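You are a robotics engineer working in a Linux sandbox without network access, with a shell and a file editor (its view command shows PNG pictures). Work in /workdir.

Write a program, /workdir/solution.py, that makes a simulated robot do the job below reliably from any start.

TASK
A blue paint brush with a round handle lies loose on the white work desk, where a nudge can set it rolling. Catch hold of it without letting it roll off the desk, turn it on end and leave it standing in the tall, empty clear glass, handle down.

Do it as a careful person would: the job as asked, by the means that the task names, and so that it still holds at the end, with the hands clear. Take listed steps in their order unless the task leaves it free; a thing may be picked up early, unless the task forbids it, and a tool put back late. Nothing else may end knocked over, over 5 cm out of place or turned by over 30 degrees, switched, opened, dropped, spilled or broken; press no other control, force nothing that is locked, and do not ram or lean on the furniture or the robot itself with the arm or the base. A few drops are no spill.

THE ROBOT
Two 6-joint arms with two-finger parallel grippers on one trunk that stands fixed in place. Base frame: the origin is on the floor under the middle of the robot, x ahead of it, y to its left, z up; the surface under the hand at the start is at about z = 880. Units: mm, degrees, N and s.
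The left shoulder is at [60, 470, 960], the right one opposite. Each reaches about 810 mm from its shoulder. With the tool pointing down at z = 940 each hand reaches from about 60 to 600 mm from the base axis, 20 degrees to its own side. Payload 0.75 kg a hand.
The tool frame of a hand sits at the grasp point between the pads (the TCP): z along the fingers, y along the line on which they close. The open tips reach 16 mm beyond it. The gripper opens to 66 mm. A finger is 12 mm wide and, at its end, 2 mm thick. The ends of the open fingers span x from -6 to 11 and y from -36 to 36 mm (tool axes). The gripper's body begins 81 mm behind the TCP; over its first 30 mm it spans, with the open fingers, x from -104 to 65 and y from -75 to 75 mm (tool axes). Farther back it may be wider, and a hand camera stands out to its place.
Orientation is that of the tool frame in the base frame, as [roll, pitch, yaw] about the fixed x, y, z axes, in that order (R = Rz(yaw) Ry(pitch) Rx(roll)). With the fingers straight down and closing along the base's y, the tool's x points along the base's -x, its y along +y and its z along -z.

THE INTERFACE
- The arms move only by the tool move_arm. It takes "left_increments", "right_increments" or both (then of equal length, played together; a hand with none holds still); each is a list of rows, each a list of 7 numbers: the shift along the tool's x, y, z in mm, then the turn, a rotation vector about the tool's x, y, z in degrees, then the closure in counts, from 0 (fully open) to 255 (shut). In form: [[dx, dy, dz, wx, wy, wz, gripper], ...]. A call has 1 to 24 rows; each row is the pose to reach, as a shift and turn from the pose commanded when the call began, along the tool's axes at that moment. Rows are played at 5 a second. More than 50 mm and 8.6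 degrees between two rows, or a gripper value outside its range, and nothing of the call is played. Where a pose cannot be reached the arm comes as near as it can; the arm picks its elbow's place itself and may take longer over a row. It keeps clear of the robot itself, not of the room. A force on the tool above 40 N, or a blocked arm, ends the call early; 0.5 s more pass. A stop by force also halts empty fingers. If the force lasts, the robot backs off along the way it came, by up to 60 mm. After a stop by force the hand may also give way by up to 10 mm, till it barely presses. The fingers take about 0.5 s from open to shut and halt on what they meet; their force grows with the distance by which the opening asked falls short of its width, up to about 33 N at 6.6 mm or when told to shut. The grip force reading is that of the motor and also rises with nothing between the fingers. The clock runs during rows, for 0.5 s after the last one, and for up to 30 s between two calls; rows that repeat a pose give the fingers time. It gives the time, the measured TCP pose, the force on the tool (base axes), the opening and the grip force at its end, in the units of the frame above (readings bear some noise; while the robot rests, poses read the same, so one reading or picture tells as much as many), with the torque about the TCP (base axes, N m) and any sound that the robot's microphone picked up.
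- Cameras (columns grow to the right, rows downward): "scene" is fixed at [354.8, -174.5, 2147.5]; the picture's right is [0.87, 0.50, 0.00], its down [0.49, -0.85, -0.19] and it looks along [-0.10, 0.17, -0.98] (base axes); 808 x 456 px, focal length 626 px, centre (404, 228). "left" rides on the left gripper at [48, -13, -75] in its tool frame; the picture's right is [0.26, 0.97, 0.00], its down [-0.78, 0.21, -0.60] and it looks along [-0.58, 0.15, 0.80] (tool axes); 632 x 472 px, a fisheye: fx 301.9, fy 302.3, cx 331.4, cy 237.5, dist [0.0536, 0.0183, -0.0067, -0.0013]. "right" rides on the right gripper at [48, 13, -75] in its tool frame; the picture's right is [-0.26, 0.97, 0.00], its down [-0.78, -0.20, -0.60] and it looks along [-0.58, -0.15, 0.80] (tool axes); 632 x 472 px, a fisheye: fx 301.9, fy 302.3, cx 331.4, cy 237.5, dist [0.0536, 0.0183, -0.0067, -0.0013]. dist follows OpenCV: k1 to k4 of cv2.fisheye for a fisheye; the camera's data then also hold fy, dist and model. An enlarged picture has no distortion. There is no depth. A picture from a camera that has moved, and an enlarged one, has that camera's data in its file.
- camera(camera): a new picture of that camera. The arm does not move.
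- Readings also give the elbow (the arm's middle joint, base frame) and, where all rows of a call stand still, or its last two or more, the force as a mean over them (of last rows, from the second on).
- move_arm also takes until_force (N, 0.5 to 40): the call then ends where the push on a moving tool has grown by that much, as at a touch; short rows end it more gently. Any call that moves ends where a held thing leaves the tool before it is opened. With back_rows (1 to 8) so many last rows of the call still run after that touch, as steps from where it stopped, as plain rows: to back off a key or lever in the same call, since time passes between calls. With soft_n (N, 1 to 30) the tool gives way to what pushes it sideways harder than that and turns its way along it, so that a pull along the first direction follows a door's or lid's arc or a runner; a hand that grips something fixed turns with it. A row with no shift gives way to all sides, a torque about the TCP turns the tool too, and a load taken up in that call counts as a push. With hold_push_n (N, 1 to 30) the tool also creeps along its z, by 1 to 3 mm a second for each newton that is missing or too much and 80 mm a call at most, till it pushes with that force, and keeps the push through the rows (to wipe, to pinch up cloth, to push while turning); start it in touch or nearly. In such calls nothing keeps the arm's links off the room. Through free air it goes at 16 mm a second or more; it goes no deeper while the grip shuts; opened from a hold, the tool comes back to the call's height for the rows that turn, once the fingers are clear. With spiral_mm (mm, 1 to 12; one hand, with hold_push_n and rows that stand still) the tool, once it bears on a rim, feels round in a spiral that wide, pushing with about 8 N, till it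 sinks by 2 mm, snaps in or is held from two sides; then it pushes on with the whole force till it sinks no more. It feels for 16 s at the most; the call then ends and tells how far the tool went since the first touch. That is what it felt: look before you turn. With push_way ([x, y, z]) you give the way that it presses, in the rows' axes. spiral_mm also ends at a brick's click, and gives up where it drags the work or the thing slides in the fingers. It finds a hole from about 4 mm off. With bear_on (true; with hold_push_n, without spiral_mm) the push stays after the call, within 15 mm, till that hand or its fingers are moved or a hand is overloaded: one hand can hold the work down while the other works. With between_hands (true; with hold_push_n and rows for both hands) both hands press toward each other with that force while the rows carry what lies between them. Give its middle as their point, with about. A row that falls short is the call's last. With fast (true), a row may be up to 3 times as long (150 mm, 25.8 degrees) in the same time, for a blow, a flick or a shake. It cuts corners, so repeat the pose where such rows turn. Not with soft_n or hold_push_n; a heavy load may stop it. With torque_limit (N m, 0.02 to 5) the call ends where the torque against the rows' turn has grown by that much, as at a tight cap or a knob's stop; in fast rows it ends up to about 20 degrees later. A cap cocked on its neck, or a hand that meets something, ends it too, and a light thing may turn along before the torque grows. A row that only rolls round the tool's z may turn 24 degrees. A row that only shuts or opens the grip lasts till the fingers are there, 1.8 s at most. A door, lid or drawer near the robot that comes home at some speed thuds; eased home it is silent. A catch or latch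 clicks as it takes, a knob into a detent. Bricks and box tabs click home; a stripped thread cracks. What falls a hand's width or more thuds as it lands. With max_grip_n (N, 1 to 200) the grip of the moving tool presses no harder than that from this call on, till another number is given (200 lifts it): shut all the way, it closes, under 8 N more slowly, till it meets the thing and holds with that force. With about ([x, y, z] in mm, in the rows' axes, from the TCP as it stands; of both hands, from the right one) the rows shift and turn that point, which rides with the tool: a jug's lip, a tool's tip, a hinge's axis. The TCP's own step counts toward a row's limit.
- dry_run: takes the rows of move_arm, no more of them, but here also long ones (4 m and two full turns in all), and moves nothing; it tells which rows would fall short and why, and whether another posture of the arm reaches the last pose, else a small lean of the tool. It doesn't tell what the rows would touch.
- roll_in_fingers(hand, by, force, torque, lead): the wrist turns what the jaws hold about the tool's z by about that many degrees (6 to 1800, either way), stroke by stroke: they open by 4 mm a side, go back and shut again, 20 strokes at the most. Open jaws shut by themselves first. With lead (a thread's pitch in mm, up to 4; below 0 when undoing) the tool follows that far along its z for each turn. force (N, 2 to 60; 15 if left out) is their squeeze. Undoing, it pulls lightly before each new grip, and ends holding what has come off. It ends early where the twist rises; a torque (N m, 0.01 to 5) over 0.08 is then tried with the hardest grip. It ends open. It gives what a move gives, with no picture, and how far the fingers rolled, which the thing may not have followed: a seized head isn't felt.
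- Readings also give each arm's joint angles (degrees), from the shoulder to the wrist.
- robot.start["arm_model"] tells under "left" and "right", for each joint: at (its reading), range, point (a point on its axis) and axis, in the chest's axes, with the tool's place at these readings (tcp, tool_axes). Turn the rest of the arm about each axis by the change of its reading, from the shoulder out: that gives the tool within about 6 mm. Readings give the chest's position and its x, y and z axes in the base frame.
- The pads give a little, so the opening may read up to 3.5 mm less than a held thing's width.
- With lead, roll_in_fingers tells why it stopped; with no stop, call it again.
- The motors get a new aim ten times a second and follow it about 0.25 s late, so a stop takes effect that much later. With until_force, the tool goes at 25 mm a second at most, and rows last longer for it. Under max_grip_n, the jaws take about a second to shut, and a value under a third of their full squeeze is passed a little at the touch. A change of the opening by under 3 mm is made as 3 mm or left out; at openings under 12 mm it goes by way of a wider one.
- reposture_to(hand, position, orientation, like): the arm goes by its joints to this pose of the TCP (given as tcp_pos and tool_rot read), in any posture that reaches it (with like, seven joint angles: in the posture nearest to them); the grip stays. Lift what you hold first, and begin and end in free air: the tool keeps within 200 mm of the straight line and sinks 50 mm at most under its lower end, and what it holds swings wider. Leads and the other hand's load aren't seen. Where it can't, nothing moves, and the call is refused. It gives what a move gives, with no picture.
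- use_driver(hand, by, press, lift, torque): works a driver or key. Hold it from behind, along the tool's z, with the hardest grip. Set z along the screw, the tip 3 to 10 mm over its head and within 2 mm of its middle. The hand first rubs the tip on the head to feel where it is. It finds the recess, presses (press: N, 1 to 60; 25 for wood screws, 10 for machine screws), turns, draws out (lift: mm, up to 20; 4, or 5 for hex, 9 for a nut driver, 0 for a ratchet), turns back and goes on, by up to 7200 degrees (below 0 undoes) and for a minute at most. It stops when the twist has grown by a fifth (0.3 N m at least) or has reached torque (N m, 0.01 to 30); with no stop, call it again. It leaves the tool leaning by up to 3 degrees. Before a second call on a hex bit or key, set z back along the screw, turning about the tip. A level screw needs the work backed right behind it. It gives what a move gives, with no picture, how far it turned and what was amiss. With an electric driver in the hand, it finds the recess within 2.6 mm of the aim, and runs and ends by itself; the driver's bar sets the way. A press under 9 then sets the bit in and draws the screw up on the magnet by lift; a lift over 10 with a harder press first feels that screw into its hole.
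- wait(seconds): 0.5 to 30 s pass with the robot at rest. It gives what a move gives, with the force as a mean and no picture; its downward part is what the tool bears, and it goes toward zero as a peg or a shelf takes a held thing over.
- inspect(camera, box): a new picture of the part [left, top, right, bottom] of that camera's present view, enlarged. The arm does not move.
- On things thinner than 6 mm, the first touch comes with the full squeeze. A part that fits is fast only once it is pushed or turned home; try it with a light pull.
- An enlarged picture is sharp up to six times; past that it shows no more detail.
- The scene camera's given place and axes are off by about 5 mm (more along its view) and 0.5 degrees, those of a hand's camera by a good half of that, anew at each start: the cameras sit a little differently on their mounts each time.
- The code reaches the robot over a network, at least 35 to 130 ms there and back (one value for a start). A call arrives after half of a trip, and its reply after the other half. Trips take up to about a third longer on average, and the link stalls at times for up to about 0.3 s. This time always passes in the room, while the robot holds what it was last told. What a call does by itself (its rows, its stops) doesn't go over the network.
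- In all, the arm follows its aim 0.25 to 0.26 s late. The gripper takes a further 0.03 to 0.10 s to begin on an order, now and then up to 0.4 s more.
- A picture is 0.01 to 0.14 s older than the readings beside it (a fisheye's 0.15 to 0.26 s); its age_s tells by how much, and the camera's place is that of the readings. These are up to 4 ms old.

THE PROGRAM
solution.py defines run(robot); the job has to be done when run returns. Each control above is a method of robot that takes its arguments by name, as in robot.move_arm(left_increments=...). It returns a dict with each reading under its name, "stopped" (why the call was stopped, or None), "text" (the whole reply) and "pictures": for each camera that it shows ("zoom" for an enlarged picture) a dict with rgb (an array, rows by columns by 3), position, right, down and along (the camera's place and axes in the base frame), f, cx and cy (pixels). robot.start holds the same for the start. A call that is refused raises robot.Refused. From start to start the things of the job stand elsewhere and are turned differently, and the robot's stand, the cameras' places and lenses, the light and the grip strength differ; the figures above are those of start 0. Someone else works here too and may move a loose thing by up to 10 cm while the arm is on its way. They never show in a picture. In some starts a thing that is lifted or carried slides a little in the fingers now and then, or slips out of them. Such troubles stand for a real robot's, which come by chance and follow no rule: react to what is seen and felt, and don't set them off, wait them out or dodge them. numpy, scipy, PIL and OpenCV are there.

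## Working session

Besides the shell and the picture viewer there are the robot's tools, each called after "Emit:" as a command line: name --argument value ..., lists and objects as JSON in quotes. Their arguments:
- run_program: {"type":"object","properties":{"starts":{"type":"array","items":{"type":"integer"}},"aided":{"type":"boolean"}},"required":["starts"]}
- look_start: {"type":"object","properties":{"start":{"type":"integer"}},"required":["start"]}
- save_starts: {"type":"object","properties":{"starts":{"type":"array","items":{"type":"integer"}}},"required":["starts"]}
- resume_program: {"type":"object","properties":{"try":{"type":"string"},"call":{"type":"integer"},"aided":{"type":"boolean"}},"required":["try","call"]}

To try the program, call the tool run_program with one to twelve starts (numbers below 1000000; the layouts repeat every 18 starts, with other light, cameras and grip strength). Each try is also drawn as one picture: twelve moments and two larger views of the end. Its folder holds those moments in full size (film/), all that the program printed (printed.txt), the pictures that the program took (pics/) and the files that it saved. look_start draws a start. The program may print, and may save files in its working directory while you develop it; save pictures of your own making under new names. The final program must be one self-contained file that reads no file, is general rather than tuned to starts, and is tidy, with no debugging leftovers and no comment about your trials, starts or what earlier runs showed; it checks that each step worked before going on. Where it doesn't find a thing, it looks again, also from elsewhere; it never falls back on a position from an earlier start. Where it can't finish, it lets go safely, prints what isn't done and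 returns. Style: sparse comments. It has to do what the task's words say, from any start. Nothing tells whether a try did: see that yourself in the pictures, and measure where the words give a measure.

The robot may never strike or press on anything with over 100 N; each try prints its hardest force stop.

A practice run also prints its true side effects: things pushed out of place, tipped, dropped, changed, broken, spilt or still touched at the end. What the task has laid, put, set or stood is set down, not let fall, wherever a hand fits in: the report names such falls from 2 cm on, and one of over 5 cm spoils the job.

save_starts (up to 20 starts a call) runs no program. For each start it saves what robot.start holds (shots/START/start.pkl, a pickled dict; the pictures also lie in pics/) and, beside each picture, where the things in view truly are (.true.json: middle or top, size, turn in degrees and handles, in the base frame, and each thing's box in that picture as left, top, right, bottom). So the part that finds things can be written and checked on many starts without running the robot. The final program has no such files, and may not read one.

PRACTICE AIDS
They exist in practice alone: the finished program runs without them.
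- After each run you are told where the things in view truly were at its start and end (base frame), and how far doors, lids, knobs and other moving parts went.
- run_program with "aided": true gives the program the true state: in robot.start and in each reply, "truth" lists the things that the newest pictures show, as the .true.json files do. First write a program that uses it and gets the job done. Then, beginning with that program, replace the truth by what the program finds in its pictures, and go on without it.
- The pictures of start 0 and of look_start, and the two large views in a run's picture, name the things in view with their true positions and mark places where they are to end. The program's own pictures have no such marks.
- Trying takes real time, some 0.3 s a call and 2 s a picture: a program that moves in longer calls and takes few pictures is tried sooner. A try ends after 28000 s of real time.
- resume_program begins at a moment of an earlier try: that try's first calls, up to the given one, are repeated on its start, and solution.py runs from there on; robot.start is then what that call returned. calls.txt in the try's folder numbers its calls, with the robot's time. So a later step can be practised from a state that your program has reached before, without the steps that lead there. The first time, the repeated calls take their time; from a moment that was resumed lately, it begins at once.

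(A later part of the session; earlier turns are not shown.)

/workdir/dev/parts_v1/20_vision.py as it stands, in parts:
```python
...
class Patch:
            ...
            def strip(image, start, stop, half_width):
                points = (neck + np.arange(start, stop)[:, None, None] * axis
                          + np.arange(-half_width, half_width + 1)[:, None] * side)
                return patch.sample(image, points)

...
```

Emit:
run_program --starts '[16,8,1,2,3,4]' --aided true

```text
start 16: the program ran to its end; ended at 124 s after 82 calls; force stops 0; side effects: none; picture: runs/009_start16/film.png
truly, at the start (base frame, mm): art brush middle [326.0, 189.0, 885.0], turned -175.0 degrees; jar of brushes top [261.0, 86.0, 894.0], turned 171.0 degrees; tall glass middle [261.0, 86.0, 955.0], turned 171.0 degrees; focal bead middle [500.0, 350.0, 891.0], turned -90.0 degrees; picked heart charm middle [532.0, -50.0, 887.0], turned -84.0 degrees; focal bead middle [520.0, 315.0, 891.0], turned -90.0 degrees; wet resin bezel pendant middle [520.0, 450.0, 882.0], turned -70.0 degrees; focal bead middle [500.0, 280.0, 891.0], turned -90.0 degrees; cured resin bezel pendant middle [500.0, 515.0, 882.0], turned -105.0 degrees; picked star charm middle [560.0, -50.0, 887.0], turned -90.0 degrees; cream sorting dish middle [560.0, -50.0, 891.0], turned -90.0 degrees; picked bear charm middle [588.0, -50.0, 887.0], turned -90.0 degrees; jewelry pliers middle [593.0, 267.0, 888.0], turned -70.0 degrees; pink pick dish middle [570.0, 110.0, 891.0], turned -90.0 degrees; badge kit middle [533.0, -220.0, 883.0], turned -90.0 degrees; green finished dish middle [525.0, 620.0, 891.0], turned -90.0 degrees
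truly, at the end (base frame, mm): art brush middle [277.0, 76.0, 1005.0], turned -42.0 degrees; jar of brushes top [261.0, 86.0, 894.0], turned 171.0 degrees; ordered wristlet middle [520.0, -533.0, 1021.0], turned 0.0 degrees; order stand middle [520.0, -480.0, 985.0], turned -90.0 degrees; focal bead middle [500.0, 350.0, 891.0], turned -90.0 degrees; badge kit middle [523.0, -350.0, 883.0], turned -90.0 degrees; wet resin bezel pendant middle [520.0, 450.0, 882.0], turned -70.0 degrees; focal bead middle [500.0, 280.0, 891.0], turned -90.0 degrees; focal bead middle [520.0, 315.0, 891.0], turned -90.0 degrees; badge kit middle [531.0, -285.0, 883.0], turned -90.0 degrees; tall glass middle [261.0, 86.0, 955.0], turned 171.0 degrees; badge kit middle [533.0, -220.0, 883.0], turned -90.0 degrees; letter stamping press letter dial middle [666.0, -475.0, 1007.0], turned to 0.0 degrees (shut 0.0, open 300.0); jewelry pliers middle [593.0, 267.0, 888.0], turned -70.0 degrees; badge press lever middle [699.0, -337.0, 1128.0], turned to -0.0 degrees (shut 0.0, open 55.0); letter stamping press lever middle [699.0, -507.0, 1124.0], turned to -0.0 degrees (shut 0.0, open 55.0)
truly, parts that move: letter stamping press letter dial turns from 0 (shut) to 300 (open) degrees: 0 at the start, 0 to 0 on the way, 0 at the end; badge press lever turns from 0 (shut) to 55 (open) degrees: -0 at the start, -0 to -0 on the way, -0 at the end; letter stamping press lever turns from 0 (shut) to 55 (open) degrees: -0 at the start, -0 to -0 on the way, -0 at the end

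start 8: the program ran to its end; ended at 89 s after 61 calls; force stops 0; side effects: none; picture: runs/009_start8/film.png
truly, at the start (base frame, mm): art brush middle [395.0, 162.0, 885.0], turned -131.0 degrees; jar of brushes top [349.0, -216.0, 894.0], turned 25.0 degrees; tall glass middle [349.0, -216.0, 955.0], turned 25.0 degrees; focal bead middle [500.0, 180.0, 891.0], turned -90.0 degrees; picked heart charm middle [532.0, -150.0, 887.0], turned -84.0 degrees; focal bead middle [500.0, 250.0, 891.0], turned -90.0 degrees; focal bead middle [520.0, 215.0, 891.0], turned -90.0 degrees; picked star charm middle [560.0, -150.0, 887.0], turned -90.0 degrees; cream sorting dish middle [560.0, -150.0, 891.0], turned -90.0 degrees; pink pick dish middle [570.0, 10.0, 891.0], turned -90.0 degrees; picked bear charm middle [588.0, -150.0, 887.0], turned -90.0 degrees; jewelry pliers middle [593.0, 167.0, 888.0], turned -70.0 degrees; badge kit middle [533.0, -320.0, 883.0], turned -90.0 degrees; wet resin bezel pendant middle [520.0, 350.0, 882.0], turned -70.0 degrees; felt buffing block middle [635.0, -250.0, 897.0], turned -85.0 degrees; cured resin bezel pendant middle [500.0, 415.0, 882.0], turned -105.0 degrees
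truly, at the end (base frame, mm): art brush middle [345.0, -197.0, 1005.0], turned 93.0 degrees; jar of brushes top [349.0, -216.0, 894.0], turned 26.0 degrees; tall glass middle [349.0, -216.0, 955.0], turned 26.0 degrees; cured resin bezel pendant middle [500.0, 415.0, 882.0], turned -105.0 degrees; ordered wristlet middle [520.0, -633.0, 1021.0], turned 0.0 degrees; badge kit middle [523.0, -450.0, 883.0], turned -90.0 degrees; wet resin bezel pendant middle [520.0, 350.0, 882.0], turned -70.0 degrees; badge kit middle [531.0, -385.0, 883.0], turned -90.0 degrees; focal bead middle [500.0, 250.0, 891.0], turned -90.0 degrees; green finished dish middle [525.0, 520.0, 891.0], turned -90.0 degrees; badge kit middle [533.0, -320.0, 883.0], turned -90.0 degrees; order stand middle [520.0, -580.0, 985.0], turned -90.0 degrees; focal bead middle [520.0, 215.0, 891.0], turned -90.0 degrees; focal bead middle [500.0, 180.0, 891.0], turned -90.0 degrees; badge press lever middle [699.0, -437.0, 1128.0], turned to -0.0 degrees (shut 0.0, open 55.0); eyelet press lever middle [689.0, 563.0, 1125.0], turned to -0.0 degrees (shut 0.0, open 55.0)
truly, parts that move: badge press lever turns from 0 (shut) to 55 (open) degrees: -0 at the start, -0 to -0 on the way, -0 at the end; eyelet press lever turns from 0 (shut) to 55 (open) degrees: -0 at the start, -0 to -0 on the way, -0 at the end; badge press ram slides from 0 (shut) to 48 (open) mm: -0 at the start, -0 to -0 on the way, -0 at the end; bead scale tare button slides from 0 (shut) to 2 (open) mm: -0 at the start, -0 to -0 on the way, -0 at the end

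start 1: the program ran to its end; ended at 95 s after 59 calls; force stops 0; side effects: none; picture: runs/009_start1/film.png
truly, at the start (base frame, mm): art brush middle [381.0, 196.0, 885.0], turned -47.0 degrees; jar of brushes top [322.0, 36.0, 894.0], turned 6.0 degrees; tall glass middle [322.0, 36.0, 955.0], turned 6.0 degrees; focal bead middle [500.0, 250.0, 891.0], turned -90.0 degrees; focal bead middle [520.0, 215.0, 891.0], turned -90.0 degrees; focal bead middle [500.0, 180.0, 891.0], turned -90.0 degrees; wet resin bezel pendant middle [520.0, 350.0, 882.0], turned -70.0 degrees; cured resin bezel pendant middle [500.0, 415.0, 882.0], turned -105.0 degrees; jewelry pliers middle [593.0, 166.0, 888.0], turned -70.0 degrees; picked heart charm middle [532.0, -150.0, 887.0], turned -84.0 degrees; pink pick dish middle [570.0, 10.0, 891.0], turned -90.0 degrees; green finished dish middle [525.0, 520.0, 891.0], turned -90.0 degrees; picked star charm middle [560.0, -150.0, 887.0], turned -90.0 degrees; cream sorting dish middle [560.0, -150.0, 891.0], turned -90.0 degrees; picked bear charm middle [588.0, -150.0, 887.0], turned -90.0 degrees; badge kit middle [533.0, -320.0, 883.0], turned -90.0 degrees
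truly, at the end (base frame, mm): art brush middle [341.0, 37.0, 1005.0], turned -8.0 degrees; jar of brushes top [322.0, 36.0, 894.0], turned 6.0 degrees; cured resin bezel pendant middle [500.0, 415.0, 882.0], turned -105.0 degrees; ordered wristlet middle [520.0, -633.0, 1021.0], turned 0.0 degrees; badge kit middle [523.0, -450.0, 883.0], turned -90.0 degrees; wet resin bezel pendant middle [520.0, 350.0, 882.0], turned -70.0 degrees; badge kit middle [531.0, -385.0, 883.0], turned -90.0 degrees; focal bead middle [500.0, 250.0, 891.0], turned -90.0 degrees; green finished dish middle [525.0, 520.0, 891.0], turned -90.0 degrees; badge kit middle [533.0, -320.0, 883.0], turned -90.0 degrees; order stand middle [520.0, -580.0, 985.0], turned -90.0 degrees; focal bead middle [520.0, 215.0, 891.0], turned -90.0 degrees; focal bead middle [500.0, 180.0, 891.0], turned -90.0 degrees; badge press lever middle [699.0, -437.0, 1128.0], turned to -0.0 degrees (shut 0.0, open 55.0); tall glass middle [322.0, 36.0, 955.0], turned 6.0 degrees; letter stamping press letter dial middle [666.0, -575.0, 1007.0], turned to 0.0 degrees (shut 0.0, open 300.0)
truly, parts that move: badge press lever turns from 0 (shut) to 55 (open) degrees: -0 at the start, -0 to -0 on the way, -0 at the end; eyelet press lever turns from 0 (shut) to 55 (open) degrees: -0 at the start, -0 to -0 on the way, -0 at the end; letter stamping press letter dial turns from 0 (shut) to 300 (open) degrees: 0 at the start, 0 to 0 on the way, 0 at the end

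start 2: the program ran to its end; ended at 106 s after 70 calls; force stops 0; side effects: none; picture: runs/009_start2/film.png
truly, at the start (base frame, mm): art brush middle [306.0, 194.0, 885.0], turned -4.0 degrees; jar of brushes top [385.0, -119.0, 894.0], turned 51.0 degrees; tall glass middle [385.0, -119.0, 955.0], turned 51.0 degrees; focal bead middle [500.0, 230.0, 891.0], turned -90.0 degrees; focal bead middle [500.0, 300.0, 891.0], turned -90.0 degrees; focal bead middle [520.0, 265.0, 891.0], turned -90.0 degrees; jewelry pliers middle [593.0, 216.0, 888.0], turned -70.0 degrees; wet resin bezel pendant middle [520.0, 400.0, 882.0], turned -70.0 degrees; picked heart charm middle [532.0, -100.0, 887.0], turned -84.0 degrees; picked star charm middle [560.0, -100.0, 887.0], turned -90.0 degrees; cured resin bezel pendant middle [500.0, 465.0, 882.0], turned -105.0 degrees; cream sorting dish middle [560.0, -100.0, 891.0], turned -90.0 degrees; pink pick dish middle [570.0, 60.0, 891.0], turned -90.0 degrees; picked bear charm middle [588.0, -100.0, 887.0], turned -90.0 degrees; badge kit middle [533.0, -270.0, 883.0], turned -90.0 degrees; badge kit middle [531.0, -335.0, 883.0], turned -90.0 degrees
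truly, at the end (base frame, mm): art brush middle [368.0, -110.0, 1005.0], turned 159.0 degrees; jar of brushes top [385.0, -119.0, 894.0], turned 51.0 degrees; cured resin bezel pendant middle [500.0, 465.0, 882.0], turned -105.0 degrees; focal bead middle [500.0, 300.0, 891.0], turned -90.0 degrees; wet resin bezel pendant middle [520.0, 400.0, 882.0], turned -70.0 degrees; badge kit middle [523.0, -400.0, 883.0], turned -90.0 degrees; order stand middle [520.0, -530.0, 985.0], turned -90.0 degrees; badge kit middle [531.0, -335.0, 883.0], turned -90.0 degrees; tall glass middle [385.0, -119.0, 955.0], turned 51.0 degrees; focal bead middle [520.0, 265.0, 891.0], turned -90.0 degrees; focal bead middle [500.0, 230.0, 891.0], turned -90.0 degrees; green finished dish middle [525.0, 570.0, 891.0], turned -90.0 degrees; badge kit middle [533.0, -270.0, 883.0], turned -90.0 degrees; badge press lever middle [699.0, -387.0, 1128.0], turned to -0.0 degrees (shut 0.0, open 55.0); letter stamping press letter dial middle [666.0, -525.0, 1007.0], turned to 0.0 degrees (shut 0.0, open 300.0); jewelry pliers middle [593.0, 216.0, 888.0], turned -70.0 degrees
truly, parts that move: badge press lever turns from 0 (shut) to 55 (open) degrees: -0 at the start, -0 to -0 on the way, -0 at the end; badge press ram slides from 0 (shut) to 48 (open) mm: -0 at the start, -0 to -0 on the way, -0 at the end; bead scale tare button slides from 0 (shut) to 2 (open) mm: -0 at the start, -0 to -0 on the way, -0 at the end; label maker power switch turns from 0 (shut) to 36 (open) degrees: -0 at the start, -0 to -0 on the way, -0 at the end; letter stamping press letter dial turns from 0 (shut) to 300 (open) degrees: 0 at the start, 0 to 0 on the way, 0 at the end

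start 3: the program ran to its end; ended at 86 s after 57 calls; force stops 0; side effects: none; picture: runs/009_start3/film.png
truly, at the start (base frame, mm): art brush middle [419.0, 185.0, 885.0], turned 173.0 degrees; jar of brushes top [362.0, -133.0, 894.0], turned -155.0 degrees; tall glass middle [362.0, -133.0, 955.0], turned -155.0 degrees; focal bead middle [500.0, 230.0, 891.0], turned -90.0 degrees; focal bead middle [520.0, 265.0, 891.0], turned -90.0 degrees; focal bead middle [500.0, 300.0, 891.0], turned -90.0 degrees; picked heart charm middle [532.0, -100.0, 887.0], turned -84.0 degrees; pink pick dish middle [570.0, 60.0, 891.0], turned -90.0 degrees; jewelry pliers middle [593.0, 216.0, 888.0], turned -70.0 degrees; picked star charm middle [560.0, -100.0, 887.0], turned -90.0 degrees; cream sorting dish middle [560.0, -100.0, 891.0], turned -90.0 degrees; picked bear charm middle [588.0, -100.0, 887.0], turned -90.0 degrees; wet resin bezel pendant middle [520.0, 400.0, 882.0], turned -70.0 degrees; cured resin bezel pendant middle [500.0, 465.0, 882.0], turned -105.0 degrees; felt buffing block middle [635.0, -200.0, 897.0], turned -85.0 degrees
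truly, at the end (base frame, mm): art brush middle [366.0, -151.0, 1005.0], turned -74.0 degrees; jar of brushes top [362.0, -133.0, 894.0], turned -155.0 degrees; cured resin bezel pendant middle [500.0, 465.0, 882.0], turned -105.0 degrees; focal bead middle [500.0, 300.0, 891.0], turned -90.0 degrees; wet resin bezel pendant middle [520.0, 400.0, 882.0], turned -70.0 degrees; badge kit middle [523.0, -400.0, 883.0], turned -90.0 degrees; tall glass middle [362.0, -133.0, 955.0], turned -155.0 degrees; order stand middle [520.0, -530.0, 985.0], turned -90.0 degrees; badge kit middle [531.0, -335.0, 883.0], turned -90.0 degrees; focal bead middle [520.0, 265.0, 891.0], turned -90.0 degrees; focal bead middle [500.0, 230.0, 891.0], turned -90.0 degrees; green finished dish middle [525.0, 570.0, 891.0], turned -90.0 degrees; badge kit middle [533.0, -270.0, 883.0], turned -90.0 degrees; badge press lever middle [699.0, -387.0, 1128.0], turned to -0.0 degrees (shut 0.0, open 55.0); letter stamping press letter dial middle [666.0, -525.0, 1007.0], turned to 0.0 degrees (shut 0.0, open 300.0); jewelry pliers middle [593.0, 216.0, 888.0], turned -70.0 degrees
truly, parts that move: badge press lever turns from 0 (shut) to 55 (open) degrees: -0 at the start, -0 to -0 on the way, -0 at the end; badge press ram slides from 0 (shut) to 48 (open) mm: -0 at the start, -0 to -0 on the way, -0 at the end; bead scale tare button slides from 0 (shut) to 2 (open) mm: -0 at the start, -0 to -0 on the way, -0 at the end; label maker power switch turns from 0 (shut) to 36 (open) degrees: -0 at the start, -0 to -0 on the way, -0 at the end; letter stamping press letter dial turns from 0 (shut) to 300 (open) degrees: 0 at the start, 0 to 0 on the way, 0 at the end

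start 4: the program ran to its end; ended at 98 s after 64 calls; force stops 0; side effects: none; picture: runs/009_start4/film.png
truly, at the start (base frame, mm): art brush middle [384.0, 141.0, 885.0], turned 146.0 degrees; jar of brushes top [407.0, -89.0, 894.0], turned -20.0 degrees; tall glass middle [407.0, -89.0, 955.0], turned -20.0 degrees; picked heart charm middle [532.0, -50.0, 887.0], turned -84.0 degrees; focal bead middle [500.0, 280.0, 891.0], turned -90.0 degrees; cream sorting dish middle [560.0, -50.0, 891.0], turned -90.0 degrees; badge kit middle [533.0, -220.0, 883.0], turned -90.0 degrees; pink pick dish middle [570.0, 110.0, 891.0], turned -90.0 degrees; focal bead middle [520.0, 315.0, 891.0], turned -90.0 degrees; badge kit middle [531.0, -285.0, 883.0], turned -90.0 degrees; focal bead middle [500.0, 350.0, 891.0], turned -90.0 degrees; jewelry pliers middle [593.0, 266.0, 888.0], turned -70.0 degrees; felt buffing block middle [635.0, -150.0, 897.0], turned -85.0 degrees; badge kit middle [523.0, -350.0, 883.0], turned -90.0 degrees
truly, at the end (base frame, mm): art brush middle [424.0, -97.0, 1005.0], turned -30.0 degrees; jar of brushes top [407.0, -89.0, 894.0], turned -20.0 degrees; ordered wristlet middle [520.0, -533.0, 1021.0], turned 0.0 degrees; focal bead middle [500.0, 350.0, 891.0], turned -90.0 degrees; order stand middle [520.0, -480.0, 985.0], turned -90.0 degrees; cured resin bezel pendant middle [500.0, 515.0, 882.0], turned -105.0 degrees; wet resin bezel pendant middle [520.0, 450.0, 882.0], turned -70.0 degrees; focal bead middle [500.0, 280.0, 891.0], turned -90.0 degrees; focal bead middle [520.0, 315.0, 891.0], turned -90.0 degrees; badge kit middle [523.0, -350.0, 883.0], turned -90.0 degrees; badge kit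 middle [531.0, -285.0, 883.0], turned -90.0 degrees; tall glass middle [407.0, -89.0, 955.0], turned -20.0 degrees; badge kit middle [533.0, -220.0, 883.0], turned -90.0 degrees; letter stamping press letter dial middle [666.0, -475.0, 1007.0], turned to 0.0 degrees (shut 0.0, open 300.0); jewelry pliers middle [593.0, 266.0, 888.0], turned -70.0 degrees; badge press lever middle [699.0, -337.0, 1128.0], turned to -0.0 degrees (shut 0.0, open 55.0)
truly, parts that move: badge press lever turns from 0 (shut) to 55 (open) degrees: -0 at the start, -0 to -0 on the way, -0 at the end; letter stamping press lever turns from 0 (shut) to 55 (open) degrees: -0 at the start, -0 to -0 on the way, -0 at the end; badge press ram slides from 0 (shut) to 48 (open) mm: -0 at the start, -0 to -0 on the way, -0 at the end; letter stamping press ram slides from 0 (shut) to 46 (open) mm: -0 at the start, -0 to -0 on the way, -0 at the end; bead scale tare button slides from 0 (shut) to 2 (open) mm: -0 at the start, -0 to -0 on the way, -0 at the end; label maker power switch turns from 0 (shut) to 36 (open) degrees: -0 at the start, -0 to -0 on the way, -0 at the end; label maker print button slides from 0 (shut) to 3 (open) mm: -0 at the start, -0 to -0 on the way, -0 at the end; letter stamping press letter dial turns from 0 (shut) to 300 (open) degrees: 0 at the start, 0 to 0 on the way, 0 at the end
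```

```bash
cd /workdir; cat > dev/brief.py <<'E'
import sys,re,glob
for d in sys.argv[1:]:
    print('==',d)
    L=[l.rstrip() for l in open(d+'/printed.txt') if l.strip()]
    prev=None; out=[]
    held=False
    for i,l in enumerate(L):
        if not l.startswith(('#',' ')): print('  >>',l[:200]); continue
        if 'plan_grasp' in l or 'resting' in l: print('  ',l.strip()[:150])
        if 'plan_views' in l: print('  ',l.strip()[:70])
        if 'triangulate' in l: print('     ',re.sub(r'mid\[.*?\] ','',l.strip()[12:])[:150])
        m=re.search(r'gap([\d.]+)',l)
        if m and ' move ' in l:
            g=float(m.group(1)); side=l.split()[3]
            short=re.sub(r' f\[.*?\]','',re.sub(r'STOP.*?( B\[|$)',r'STOP\1',l))
            if 1<g<13 and not held: held=side; cnt=2; print('  ',short[:170]); continue
            if held==side and cnt>1: cnt-=1; print('  ',short[:170]); last=short; continue
            if held==side:
                if 1<g<13: last=short; 
                else: print('  ',last[:170]); print('  ',short[:170]); held=False
            if 'STOP' in l and 'as much as was asked' not in l: print('  !!',l[:260])
    print('  ',[l for l in L if l.startswith('#')][-1][-75:])
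E
python3 dev/brief.py runs/009_start*
```

```text
== runs/009_start1
   plan_grasp ('left', (160.0, 1, 18, 0, True))
   #15 23.7 move l n6 d[0. 0. 0.] p[418.5 168.5 901.4] gap6.8 gf27.3 B[384, 199, 885] y-48 t6 z[878, 892] G[322, 36] t0
   #16 26.1 move l n9 d[ 18.3  -0.  -57.1] p[417.4 169.3 949.3] gap6.9 gf27.8 B[383, 200, 927] y-47 t10 z[906, 948] G[322, 36] t0
   plan_views (Entry(bearing=-95.30129407394074, tilt=0), [array([ 185.3,
      end[ 318.2   88.1 1082.5] axis[-0.02, 0.16, 0.99] az98 miss 0.9 | vs expected [ -4.6 -24.5   6.5] [-1.2  8.7 -0.7]
      end[ 315.8   38.1 1051.2] axis[0.02, 0.01, 1.0] az34 miss 0.3 | vs expected [ 0.4 -2.5  0.9] [ 0.7  1.1 -0. ]
      end[ 320.3   39.1 1001.9] axis[-0.0, -0.01, 1.0] az-110 miss 0.4 | vs expected [ 1.  2. -2.] [-0.4 -0.6 -0. ]
      end[316.3  41.1 951.8] axis[-0.0, -0.02, 1.0] az-105 miss 0.1 | vs expected [ 1.5  3.2 -6.2] [-0.  -0.9 -0. ]
      end[316.7  40.4 905.3] axis[-0.0, -0.0, 1.0] az-129 miss 0.1 | vs expected [ 0.8  1.7 -2.8] [-0.1 -0.3 -0. ]
   #49 70.8 move l n4 d[ 5.1 -2.   1.7] p[ 321.4   49.3 1059.4] gap6.9 gf27.2 B[323, 38, 1009] y-56 t89 z[897, 1122] G[322, 36] t0
   #50 73.3 move l n5 d[0. 0. 0.] p[ 321.2   49.2 1059.7] gap17.9 gf0.0 B[326, 39, 1006] y-19 t89 z[894, 1119] G[322, 36] t0
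      end[ 343.7   40.1 1055.8] axis[-0.17, -0.0, -0.98] az-180 miss 0.2 | vs expected [27.6  1.4  0.8] [-10.   -0.    0.9]
  >> The brush stands in the glass, handle down.
   1.5 -8.6] gap65.9 gf0.0 B[341, 37, 1005] y-8 t90 z[893, 1116] G[322, 36] t0
== runs/009_start16
   plan_grasp ('left', (120.0, -1, 15, 0, False))
   #15 19.6 move l n6 d[0. 0. 0.] p[319.9 190.4 900. ] gap7.9 gf25.4 B[326, 190, 885] y-175 t4 z[880, 890] G[261, 86] t0
   #16 22.0 move l n9 d[ 15.9   0.2 -57.8] p[318.4 191.3 948.8] gap7.9 gf25.5 B[324, 191, 934] y-175 t5 z[926, 941] G[261, 86] t0
   plan_resting_place end[452.  270.  884.5] mid[339.5 270.  884.5] axis[-1.0, 0.0, 0.0] az180
   #21 28.5 move l n16 d[-9.   1.  43.7] p[331.9 271.6 899.7] gap7.6 gf24.8 STOP B[339, 272, 886] y180 t2 z[880, 891] G[261, 86] t0
   #22 31.1 move l n5 d[0. 0. 0.] p[331.9 271.6 899.7] gap17.8 gf0.0 B[339, 272, 885] y180 t0 z[880, 890] G[261, 86] t0
   plan_grasp ('left', (176.0, 1, 18, 0, True))
   #39 56.1 move l n6 d[0. 0. 0.] p[269.2 277.2 894.9] gap5.9 gf28.6 B[339, 271, 885] y180 t0 z[880, 890] G[261, 86] t0
   #40 58.5 move l n9 d[ 18.3  -0.5 -57.1] p[267.2 281.2 947. ] gap5.9 gf28.3 B[337, 277, 937] y-180 t1 z[932, 942] G[261, 86] t0
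   plan_views (Entry(bearing=-86.3191755955861, tilt=0), [array([ 127.5, 
      end[ 251.3  165.1 1074.9] axis[-0.02, 0.01, 1.0] az163 miss 0.2 | vs expected [-1.6 -0.8 -2.9] [-1.5 -0.1 -0. ]
      end[ 256.8   92.5 1057.5] axis[-0.01, 0.03, 1.0] az107 miss 0.4 | vs expected [ 0.4 -2.1  2.6] [ 0.2  1.4 -0. ]
      end[ 258.9   90.8 1008.2] axis[-0.02, 0.0, 1.0] az169 miss 0.6 | vs expected [-0.1  1.3 -1.9] [-0.9 -0.4 -0. ]
      end[256.3  94.4 951.3] axis[-0.0, -0.01, 1.0] az-92 miss 0.6 | vs expected [-0.7  2.2 -5.2] [ 0.1 -0.3 -0. ]
      end[257.   91.9 910.6] axis[0.0, 0.0, 1.0] az3 miss 0.8 | vs expected [-1.   0.7 -2.1] [ 0.2  0.  -0. ]
   #72 100.3 move l n4 d[ 6.7 -0.7  2. ] p[ 266.3  101.4 1088.6] gap5.9 gf28.1 B[261, 88, 1012] y-55 t89 z[899, 1124] G[261, 86] t0
   #73 102.9 move l n5 d[0. 0. 0.] p[ 265.8  101.5 1088.3] gap18.2 gf0.1 B[264, 86, 1006] y-49 t87 z[894, 1119] G[261, 86] t0
      end[ 280.7   75.3 1055.5] axis[-0.13, 0.12, -0.98] az136 miss 0.1 | vs expected [ 22.5 -17.    0.5] [-7.5  7.1  0.9]
  >> The brush stands in the glass, handle down.
   3 -12.1] gap66.0 gf0.1 B[277, 76, 1005] y-42 t81 z[893, 1116] G[261, 86] t0
== runs/009_start2
   plan_grasp ('left', (176.0, 1, 18, 0, True))
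  >> Taking a fresh look: the brush has moved.
   plan_grasp ('left', (176.0, 1, 18, 0, True))
   #27 35.9 move l n6 d[0. 0. 0.] p[376.5 264.1 898.5] gap6.4 gf28.3 B[313, 255, 884] y8 t90 z[878, 891] G[385, -119] t0
   #28 38.4 move l n9 d[ 18.9   0.  -56.9] p[375.6 263.9 947.6] gap6.4 gf27.6 B[312, 255, 935] y8 t89 z[930, 940] G[385, -119] t0
   plan_views (Entry(bearing=-84.79841603045978, tilt=8), [array([ 240.8,
      end[ 375.6  -33.2 1073. ] axis[-0.0, 0.15, 0.99] az91 miss 0.9 | vs expected [-2.1  6.4 -3.9] [ 0.6  0.4 -0.1]
      end[ 383.7 -114.3 1057.2] axis[-0.02, 0.14, 0.99] az99 miss 0.2 | vs expected [ 0.6 -2.   3.1] [-0.4 -0.  -0. ]
      end[ 385.3 -117.5 1006.6] axis[-0.02, 0.12, 0.99] az98 miss 0.9 | vs expected [-0.9  0.  -2.6] [-0.2 -0.2  0. ]
      end[ 385.1 -112.5  952.9] axis[0.0, 0.06, 1.0] az90 miss 1.1 | vs expected [-1.9  1.  -4.7] [ 0.5 -0.5  0. ]
      end[ 384.6 -112.8  906. ] axis[-0.01, 0.01, 1.0] az118 miss 0.1 | vs expected [-0.4 -0.3 -4.3] [-0.3 -0.2  0. ]
   #59 81.4 move l n4 d[5.7 0.7 2.8] p[ 389.  -103.8 1079.3] gap6.4 gf28.4 B[387, -118, 1009] y-168 t89 z[896, 1121] G[385, -119] t0
   #60 84.2 move l n5 d[0. 0. 0.] p[ 389.  -103.9 1079.4] gap18.4 gf0.0 B[383, -118, 1007] y-177 t87 z[894, 1119] G[385, -119] t0
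      end[ 359.9 -100.1 1055.7] axis[0.15, -0.07, -0.99] az-24 miss 0.7 | vs expected [-25.1  11.7   0.7] [ 8.7 -3.9  0.8]
  >> The brush stands in the glass, handle down.
   6.9] gap65.6 gf0.1 B[368, -110, 1005] y159 t80 z[894, 1117] G[385, -119] t0
== runs/009_start3
   plan_grasp ('left', (176.0, 1, 18, 0, True))
   #16 24.7 move l n6 d[0. 0. 0.] p[356.3 198.6 895.6] gap6.5 gf22.8 B[419, 186, 885] y172 t0 z[879, 891] G[362, -133] t0
   #17 27.1 move l n9 d[ 18.8   0.5 -57. ] p[355.6 200.1 943.3] gap6.5 gf23.5 B[419, 188, 932] y172 t1 z[927, 937] G[362, -133] t0
   plan_views (Entry(bearing=-87.70005188119023, tilt=8), [array([ 212.7,
      end[ 359.4  -56.6 1081.5] axis[-0.09, 0.15, 0.98] az120 miss 0.4 | vs expected [ 5.3 -0.3  5.3] [-4.7  0.6 -0.3]
      end[ 360.4 -132.4 1050.1] axis[0.0, 0.16, 0.99] az89 miss 0.3 | vs expected [ 1.4 -1.9 -1.9] [ 0.4  1.2 -0.2]
      end[ 356.7 -133.1 1003. ] axis[-0.0, 0.11, 0.99] az91 miss 0.3 | vs expected [-0.1  0.1 -0.1] [ 0.  -0.1  0. ]
      end[ 357.8 -132.4  952.2] axis[-0.0, 0.04, 1.0] az94 miss 0.6 | vs expected [-0.7  2.4 -5.7] [ 0.4 -1.2  0.1]
      end[ 357.7 -131.7  908.5] axis[-0.0, 0.03, 1.0] az94 miss 0.0 | vs expected [-0.3 -0.7 -2.6] [-0.1  0.4 -0. ]
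   #47 65.1 move l n5 d[ 5.6 -0.3  5.7] p[ 361.9 -120.9 1078.9] gap6.2 gf22.5 B[361, -131, 1012] y-68 t88 z[899, 1125] G[362, -133] t0
   #48 66.7 move l n5 d[0. 0. 0.] p[ 361.5 -121.4 1079.3] gap18.2 gf0.0 B[365, -136, 1006] y-57 t86 z[894, 1119] G[362, -133] t0
      end[ 364.7 -157.9 1053.6] axis[-0.05, 0.19, -0.98] az106 miss 0.1 | vs expected [  7.8 -27.   -1.4] [-3.1 11.1  1.2]
  >> The brush stands in the glass, handle down.
   7.4] gap65.8 gf0.0 B[366, -151, 1005] y-74 t77 z[894, 1115] G[362, -133] t0
== runs/009_start4
   plan_grasp ('left', (176.0, 1, 18, 0, True))
   #18 28.2 move l n6 d[0. 0. 0.] p[330.9 183.4 896.5] gap6.4 gf27.4 B[384, 141, 885] y146 t1 z[880, 891] G[407, -89] t0
   #19 30.6 move l n9 d[ 18.8  -0.2 -57. ] p[329.5 184.8 946.6] gap6.4 gf27.0 B[386, 144, 934] y146 t1 z[928, 940] G[407, -89] t0
   plan_views (Entry(bearing=-82.20386583986968, tilt=0), [array([ 260.5,
      end[ 400.8  -21.1 1072. ] axis[-0.07, -0.0, 1.0] az-179 miss 0.9 | vs expected [ 5.4 -8.3 -6.7] [-4.  -0.5 -0.1]
      end[ 406.8  -90.4 1051. ] axis[0.01, 0.02, 1.0] az64 miss 0.1 | vs expected [ 1.8 -3.3  1.5] [ 0.3  1.5 -0. ]
      end[ 402.6  -83.8 1004.2] axis[-0.01, -0.01, 1.0] az-138 miss 0.2 | vs expected [-1.8  1.9 -1.2] [-0.7 -0.6 -0. ]
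      end[403.4 -85.2 955.7] axis[-0.0, -0.0, 1.0] az-145 miss 0.1 | vs expected [-1.6  3.6 -5.1] [ 0.3 -0.5  0. ]
      end[404.1 -83.  900.1] axis[-0.0, -0.01, 1.0] az-106 miss 0.3 | vs expected [-0.3  2.3 -5.4] [-0.5 -0.1  0. ]
   #54 75.6 move l n4 d[4.6 0.9 2.6] p[ 414.2  -70.3 1092.1] gap6.4 gf27.6 B[407, -88, 1014] y-55 t88 z[901, 1127] G[407, -89] t0
   #55 77.2 move l n5 d[0. 0. 0.] p[ 414.7  -71.1 1092.6] gap18.6 gf0.0 B[411, -90, 1006] y-33 t87 z[894, 1119] G[407, -89] t0
      end[ 430.1  -99.5 1057.8] axis[-0.15, 0.08, -0.99] az151 miss 0.8 | vs expected [ 25.1 -13.    2.8] [-8.6  4.7  0.8]
  >> The brush stands in the glass, handle down.
     8.3] gap66.1 gf0.1 B[424, -97, 1005] y-30 t83 z[893, 1117] G[407, -89] t0
== runs/009_start8
   plan_grasp ('left', (176.0, 1, 18, 0, True))
   #15 22.7 move l n6 d[0. 0. 0.] p[357.9 111.5 901.3] gap6.3 gf23.7 B[395, 162, 885] y-131 t0 z[879, 890] G[349, -216] t0
   #16 25.1 move l n9 d[ 18.7  -0.8 -57. ] p[357.5 112.6 947.1] gap6.3 gf24.4 B[395, 162, 931] y-132 t2 z[925, 937] G[349, -216] t0
   plan_views (Entry(bearing=-78.25772457789192, tilt=15), [array([ 245.6
      end[ 364.5 -118.4 1078. ] axis[-0.01, 0.2, 0.98] az93 miss 0.1 | vs expected [18.2 18.1 -2.4] [ 2.7 -3.2  0.9]
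      end[ 359.4 -210.7 1049.9] axis[-0.06, 0.26, 0.96] az103 miss 0.1 | vs expected [-0.9  1.1 -1.4] [-0.3  0.2 -0.1]
      end[ 361.7 -211.8 1000.7] axis[-0.06, 0.2, 0.98] az106 miss 0.8 | vs expected [ 1.3  1.3 -4.4] [-0.6 -0.5  0.1]
      end[ 356.4 -213.3  943.8] axis[-0.0, 0.12, 0.99] az91 miss 1.3 | vs expected [-2.8 -0.2 -6.8] [ 0.9  0.8 -0.1]
      end[ 359.1 -216.2  909.2] axis[-0.01, 0.05, 1.0] az102 miss 1.4 | vs expected [-1.8 -2.6 -1.1] [-0.4  0.9 -0. ]
   #50 67.6 move l n4 d[5.6 2.1 1.8] p[ 333.5 -212.8 1081.9] gap6.1 gf24.2 B[346, -217, 1017] y-23 t90 z[905, 1130] G[349, -216] t0
   #51 69.3 move l n5 d[0. 0. 0.] p[ 333.9 -212.7 1081.6] gap18.1 gf0.0 B[345, -197, 1005] y93 t100 z[893, 1116] G[349, -216] t0
      end[ 355.6 -183.  1055.5] axis[0.01, -0.17, -0.98] az-87 miss 0.2 | vs expected [-3.8 27.7  0.5] [ 0.5 -9.9  0.9]
  >> The brush stands in the glass, handle down.
   7.4] gap65.9 gf0.1 B[345, -197, 1005] y93 t100 z[893, 1116] G[349, -216] t0
```

```bash
cd /workdir; cat > dev/zbias.py <<'E'
import sys,re
import numpy as np
for d in sys.argv[1:]:
    L=[l.rstrip() for l in open(d+'/printed.txt') if l.strip()]
    o=[]
    for i,l in enumerate(L):
        if l.startswith('#') and ' z[' in l: z=float(re.search(r' z\[(\d+)',l).group(1))
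        if 'triangulate' in l and '-0.9' not in l.split('axis')[1][:22]:
            e=[float(x) for x in re.search(r'end\[(.*?)\]',l).group(1).split()]
            o.append(round(e[2]-z,1))
    print(d,o)
E
python3 dev/zbias.py runs/009_start*; grep -v '^ *$\|rim_out\|upright\|insp\|move r' runs/009_start2/printed.txt | cut -c1-190 | sed -n 1,32p
```

```text
runs/009_start1 [2.5, 1.2, 0.9, -2.2, -2.7]
runs/009_start16 [-0.1, 1.5, 1.2, -1.7, -1.4]
runs/009_start2 [0.0, 2.2, 2.6, 0.9, -2.0]
runs/009_start3 [2.5, 2.1, 3.0, -0.8, -1.5]
runs/009_start4 [1.0, 1.0, 0.2, -3.3, -6.9]
runs/009_start8 [1.0, 3.9, 3.7, -3.2, -5.8]
#1 2.5 move l n9 d[ 67.4 175.2 -57.4] p[ 282.5  409.6 1139.4] f[10.  -4.4  6.7] gap66.0 gf0.0 B[306, 194, 885] y-4 t0 z[880, 890] G[385, -119] t0
#3 6.1 came scene B[306, 194, 885] y-4 t0 z[880, 890] G[385, -119] t0
     lying_brush end[188.3 209.2 884.5] mid[300.6 202.5 884.5] axis[1.0, -0.06, 0.0] az-3
     plan_grasp ('left', (176.0, 1, 18, 0, True))
#5 10.5 move l n12 d[-138.1 -181.1  113.4] p[ 365.4  203.5 1032. ] f[-13.1  10.   -4.6] gap38.0 gf0.1 B[306, 194, 885] y-4 t0 z[880, 890] G[385, -119] t0
#6 10.5 came left B[306, 194, 885] y-4 t0 z[880, 890] G[385, -119] t0
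     lying_brush end[185.7 199.2 884.5] mid[297.7 189.1 884.5] axis[1.0, -0.09, 0.0] az-5
#7 12.8 move l n7 d[-25.  -21.3  75.7] p[366.1 179.4 954.1] f[1.5 0.5 6.1] gap38.0 gf0.1 B[306, 194, 885] y-4 t0 z[880, 890] G[385, -119] t0
#8 12.8 came left B[306, 194, 885] y-4 t0 z[880, 890] G[385, -119] t0
     lying_brush end[188.6 201.9 884.5] mid[300.6 192.  884.5] axis[1.0, -0.09, 0.0] az-5
#9 14.4 move l n4 d[-13.6   7.1  38.7] p[367.8 182.7 913.6] f[ 0.4 -2.4  6. ] gap38.0 gf0.1 B[314, 254, 884] y8 t90 z[877, 891] G[385, -119] t0
#10 14.4 came left B[314, 254, 884] y8 t90 z[877, 891] G[385, -119] t0
     lying_brush None
Taking a fresh look: the brush has moved.
#11 15.9 move l n3 d[  9.3  -0.1 -28.5] p[366.  184.6 926.7] f[-2.5  2.6 -6.2] gap38.0 gf0.0 B[314, 254, 884] y8 t90 z[877, 891] G[385, -119] t0
#12 19.3 move l n14 d[ 171.4  219.4 -162.8] p[ 278.7  412.1 1145.3] f[10.8 -4.3  6.6] gap38.0 gf0.0 B[314, 254, 884] y8 t90 z[877, 891] G[385, -119] t0
#13 19.3 came scene B[314, 254, 884] y8 t90 z[877, 891] G[385, -119] t0
     lying_brush end[197.8 241.8 884.5] mid[308.5 261.6 884.5] axis[0.98, 0.18, 0.0] az10
     plan_grasp ('left', (176.0, 1, 18, 0, True))
#15 23.1 move l n9 d[-127.6 -106.1  122.1] p[ 372.1  279.5 1028.6] f[-11.9   7.2  -3. ] gap38.0 gf0.0 B[314, 254, 884] y8 t90 z[877, 891] G[385, -119] t0
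#16 23.1 came left B[314, 254, 884] y8 t90 z[877, 891] G[385, -119] t0
     lying_brush end[195.8 229.6 884.5] mid[307.  246.2 884.5] axis[0.99, 0.15, 0.0] az8
#17 25.3 move l n7 d[-21.  -23.6  73.5] p[378.3 253.8 955.2] f[0.9 1.2 6. ] gap38.0 gf0.0 B[314, 254, 884] y8 t90 z[877, 891] G[385, -119] t0
#18 25.3 came left B[314, 254, 884] y8 t90 z[877, 891] G[385, -119] t0
     lying_brush end[197.9 232.4 884.5] mid[309.1 249.5 884.5] axis[0.99, 0.15, 0.0] az9
#19 26.9 move l n4 d[-11.2   6.5  40.6] p[375.2 256.1 914.3] f[-2.6  0.   4.7] gap38.0 gf0.0 B[314, 254, 884] y8 t90 z[877, 891] G[385, -119] t0
#20 26.9 came left B[314, 254, 884] y8 t90 z[877, 891] G[385, -119] t0
     lying_brush end[199.9 233.8 884.5] mid[311.1 251.1 884.5] axis[0.99, 0.15, 0.0] az9
#21 28.2 move l n2 d[-3.6  5.   0.1] p[377.5 262.4 911.1] f[-0.4 -0.2  4.3] gap38.0 gf0.0 B[314, 254, 884] y8 t90 z[877, 891] G[385, -119] t0
#22 28.2 came left B[314, 254, 884] y8 t90 z[877, 891] G[385, -119] t0
     lying_brush end[199.9 234.  884.5] mid[311.  251.4 884.5] axis[0.99, 0.15, 0.0] az9
#23 30.6 move l n11 d[-8.5 -0.7 25.6] p[377.6 262.9 898.2] f[-0.4 -0.9  0.3] gap38.0 gf0.0 STOP stopped in row 8 (left hand): the force on the tool changed by as much as was asked; the c B[3
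```

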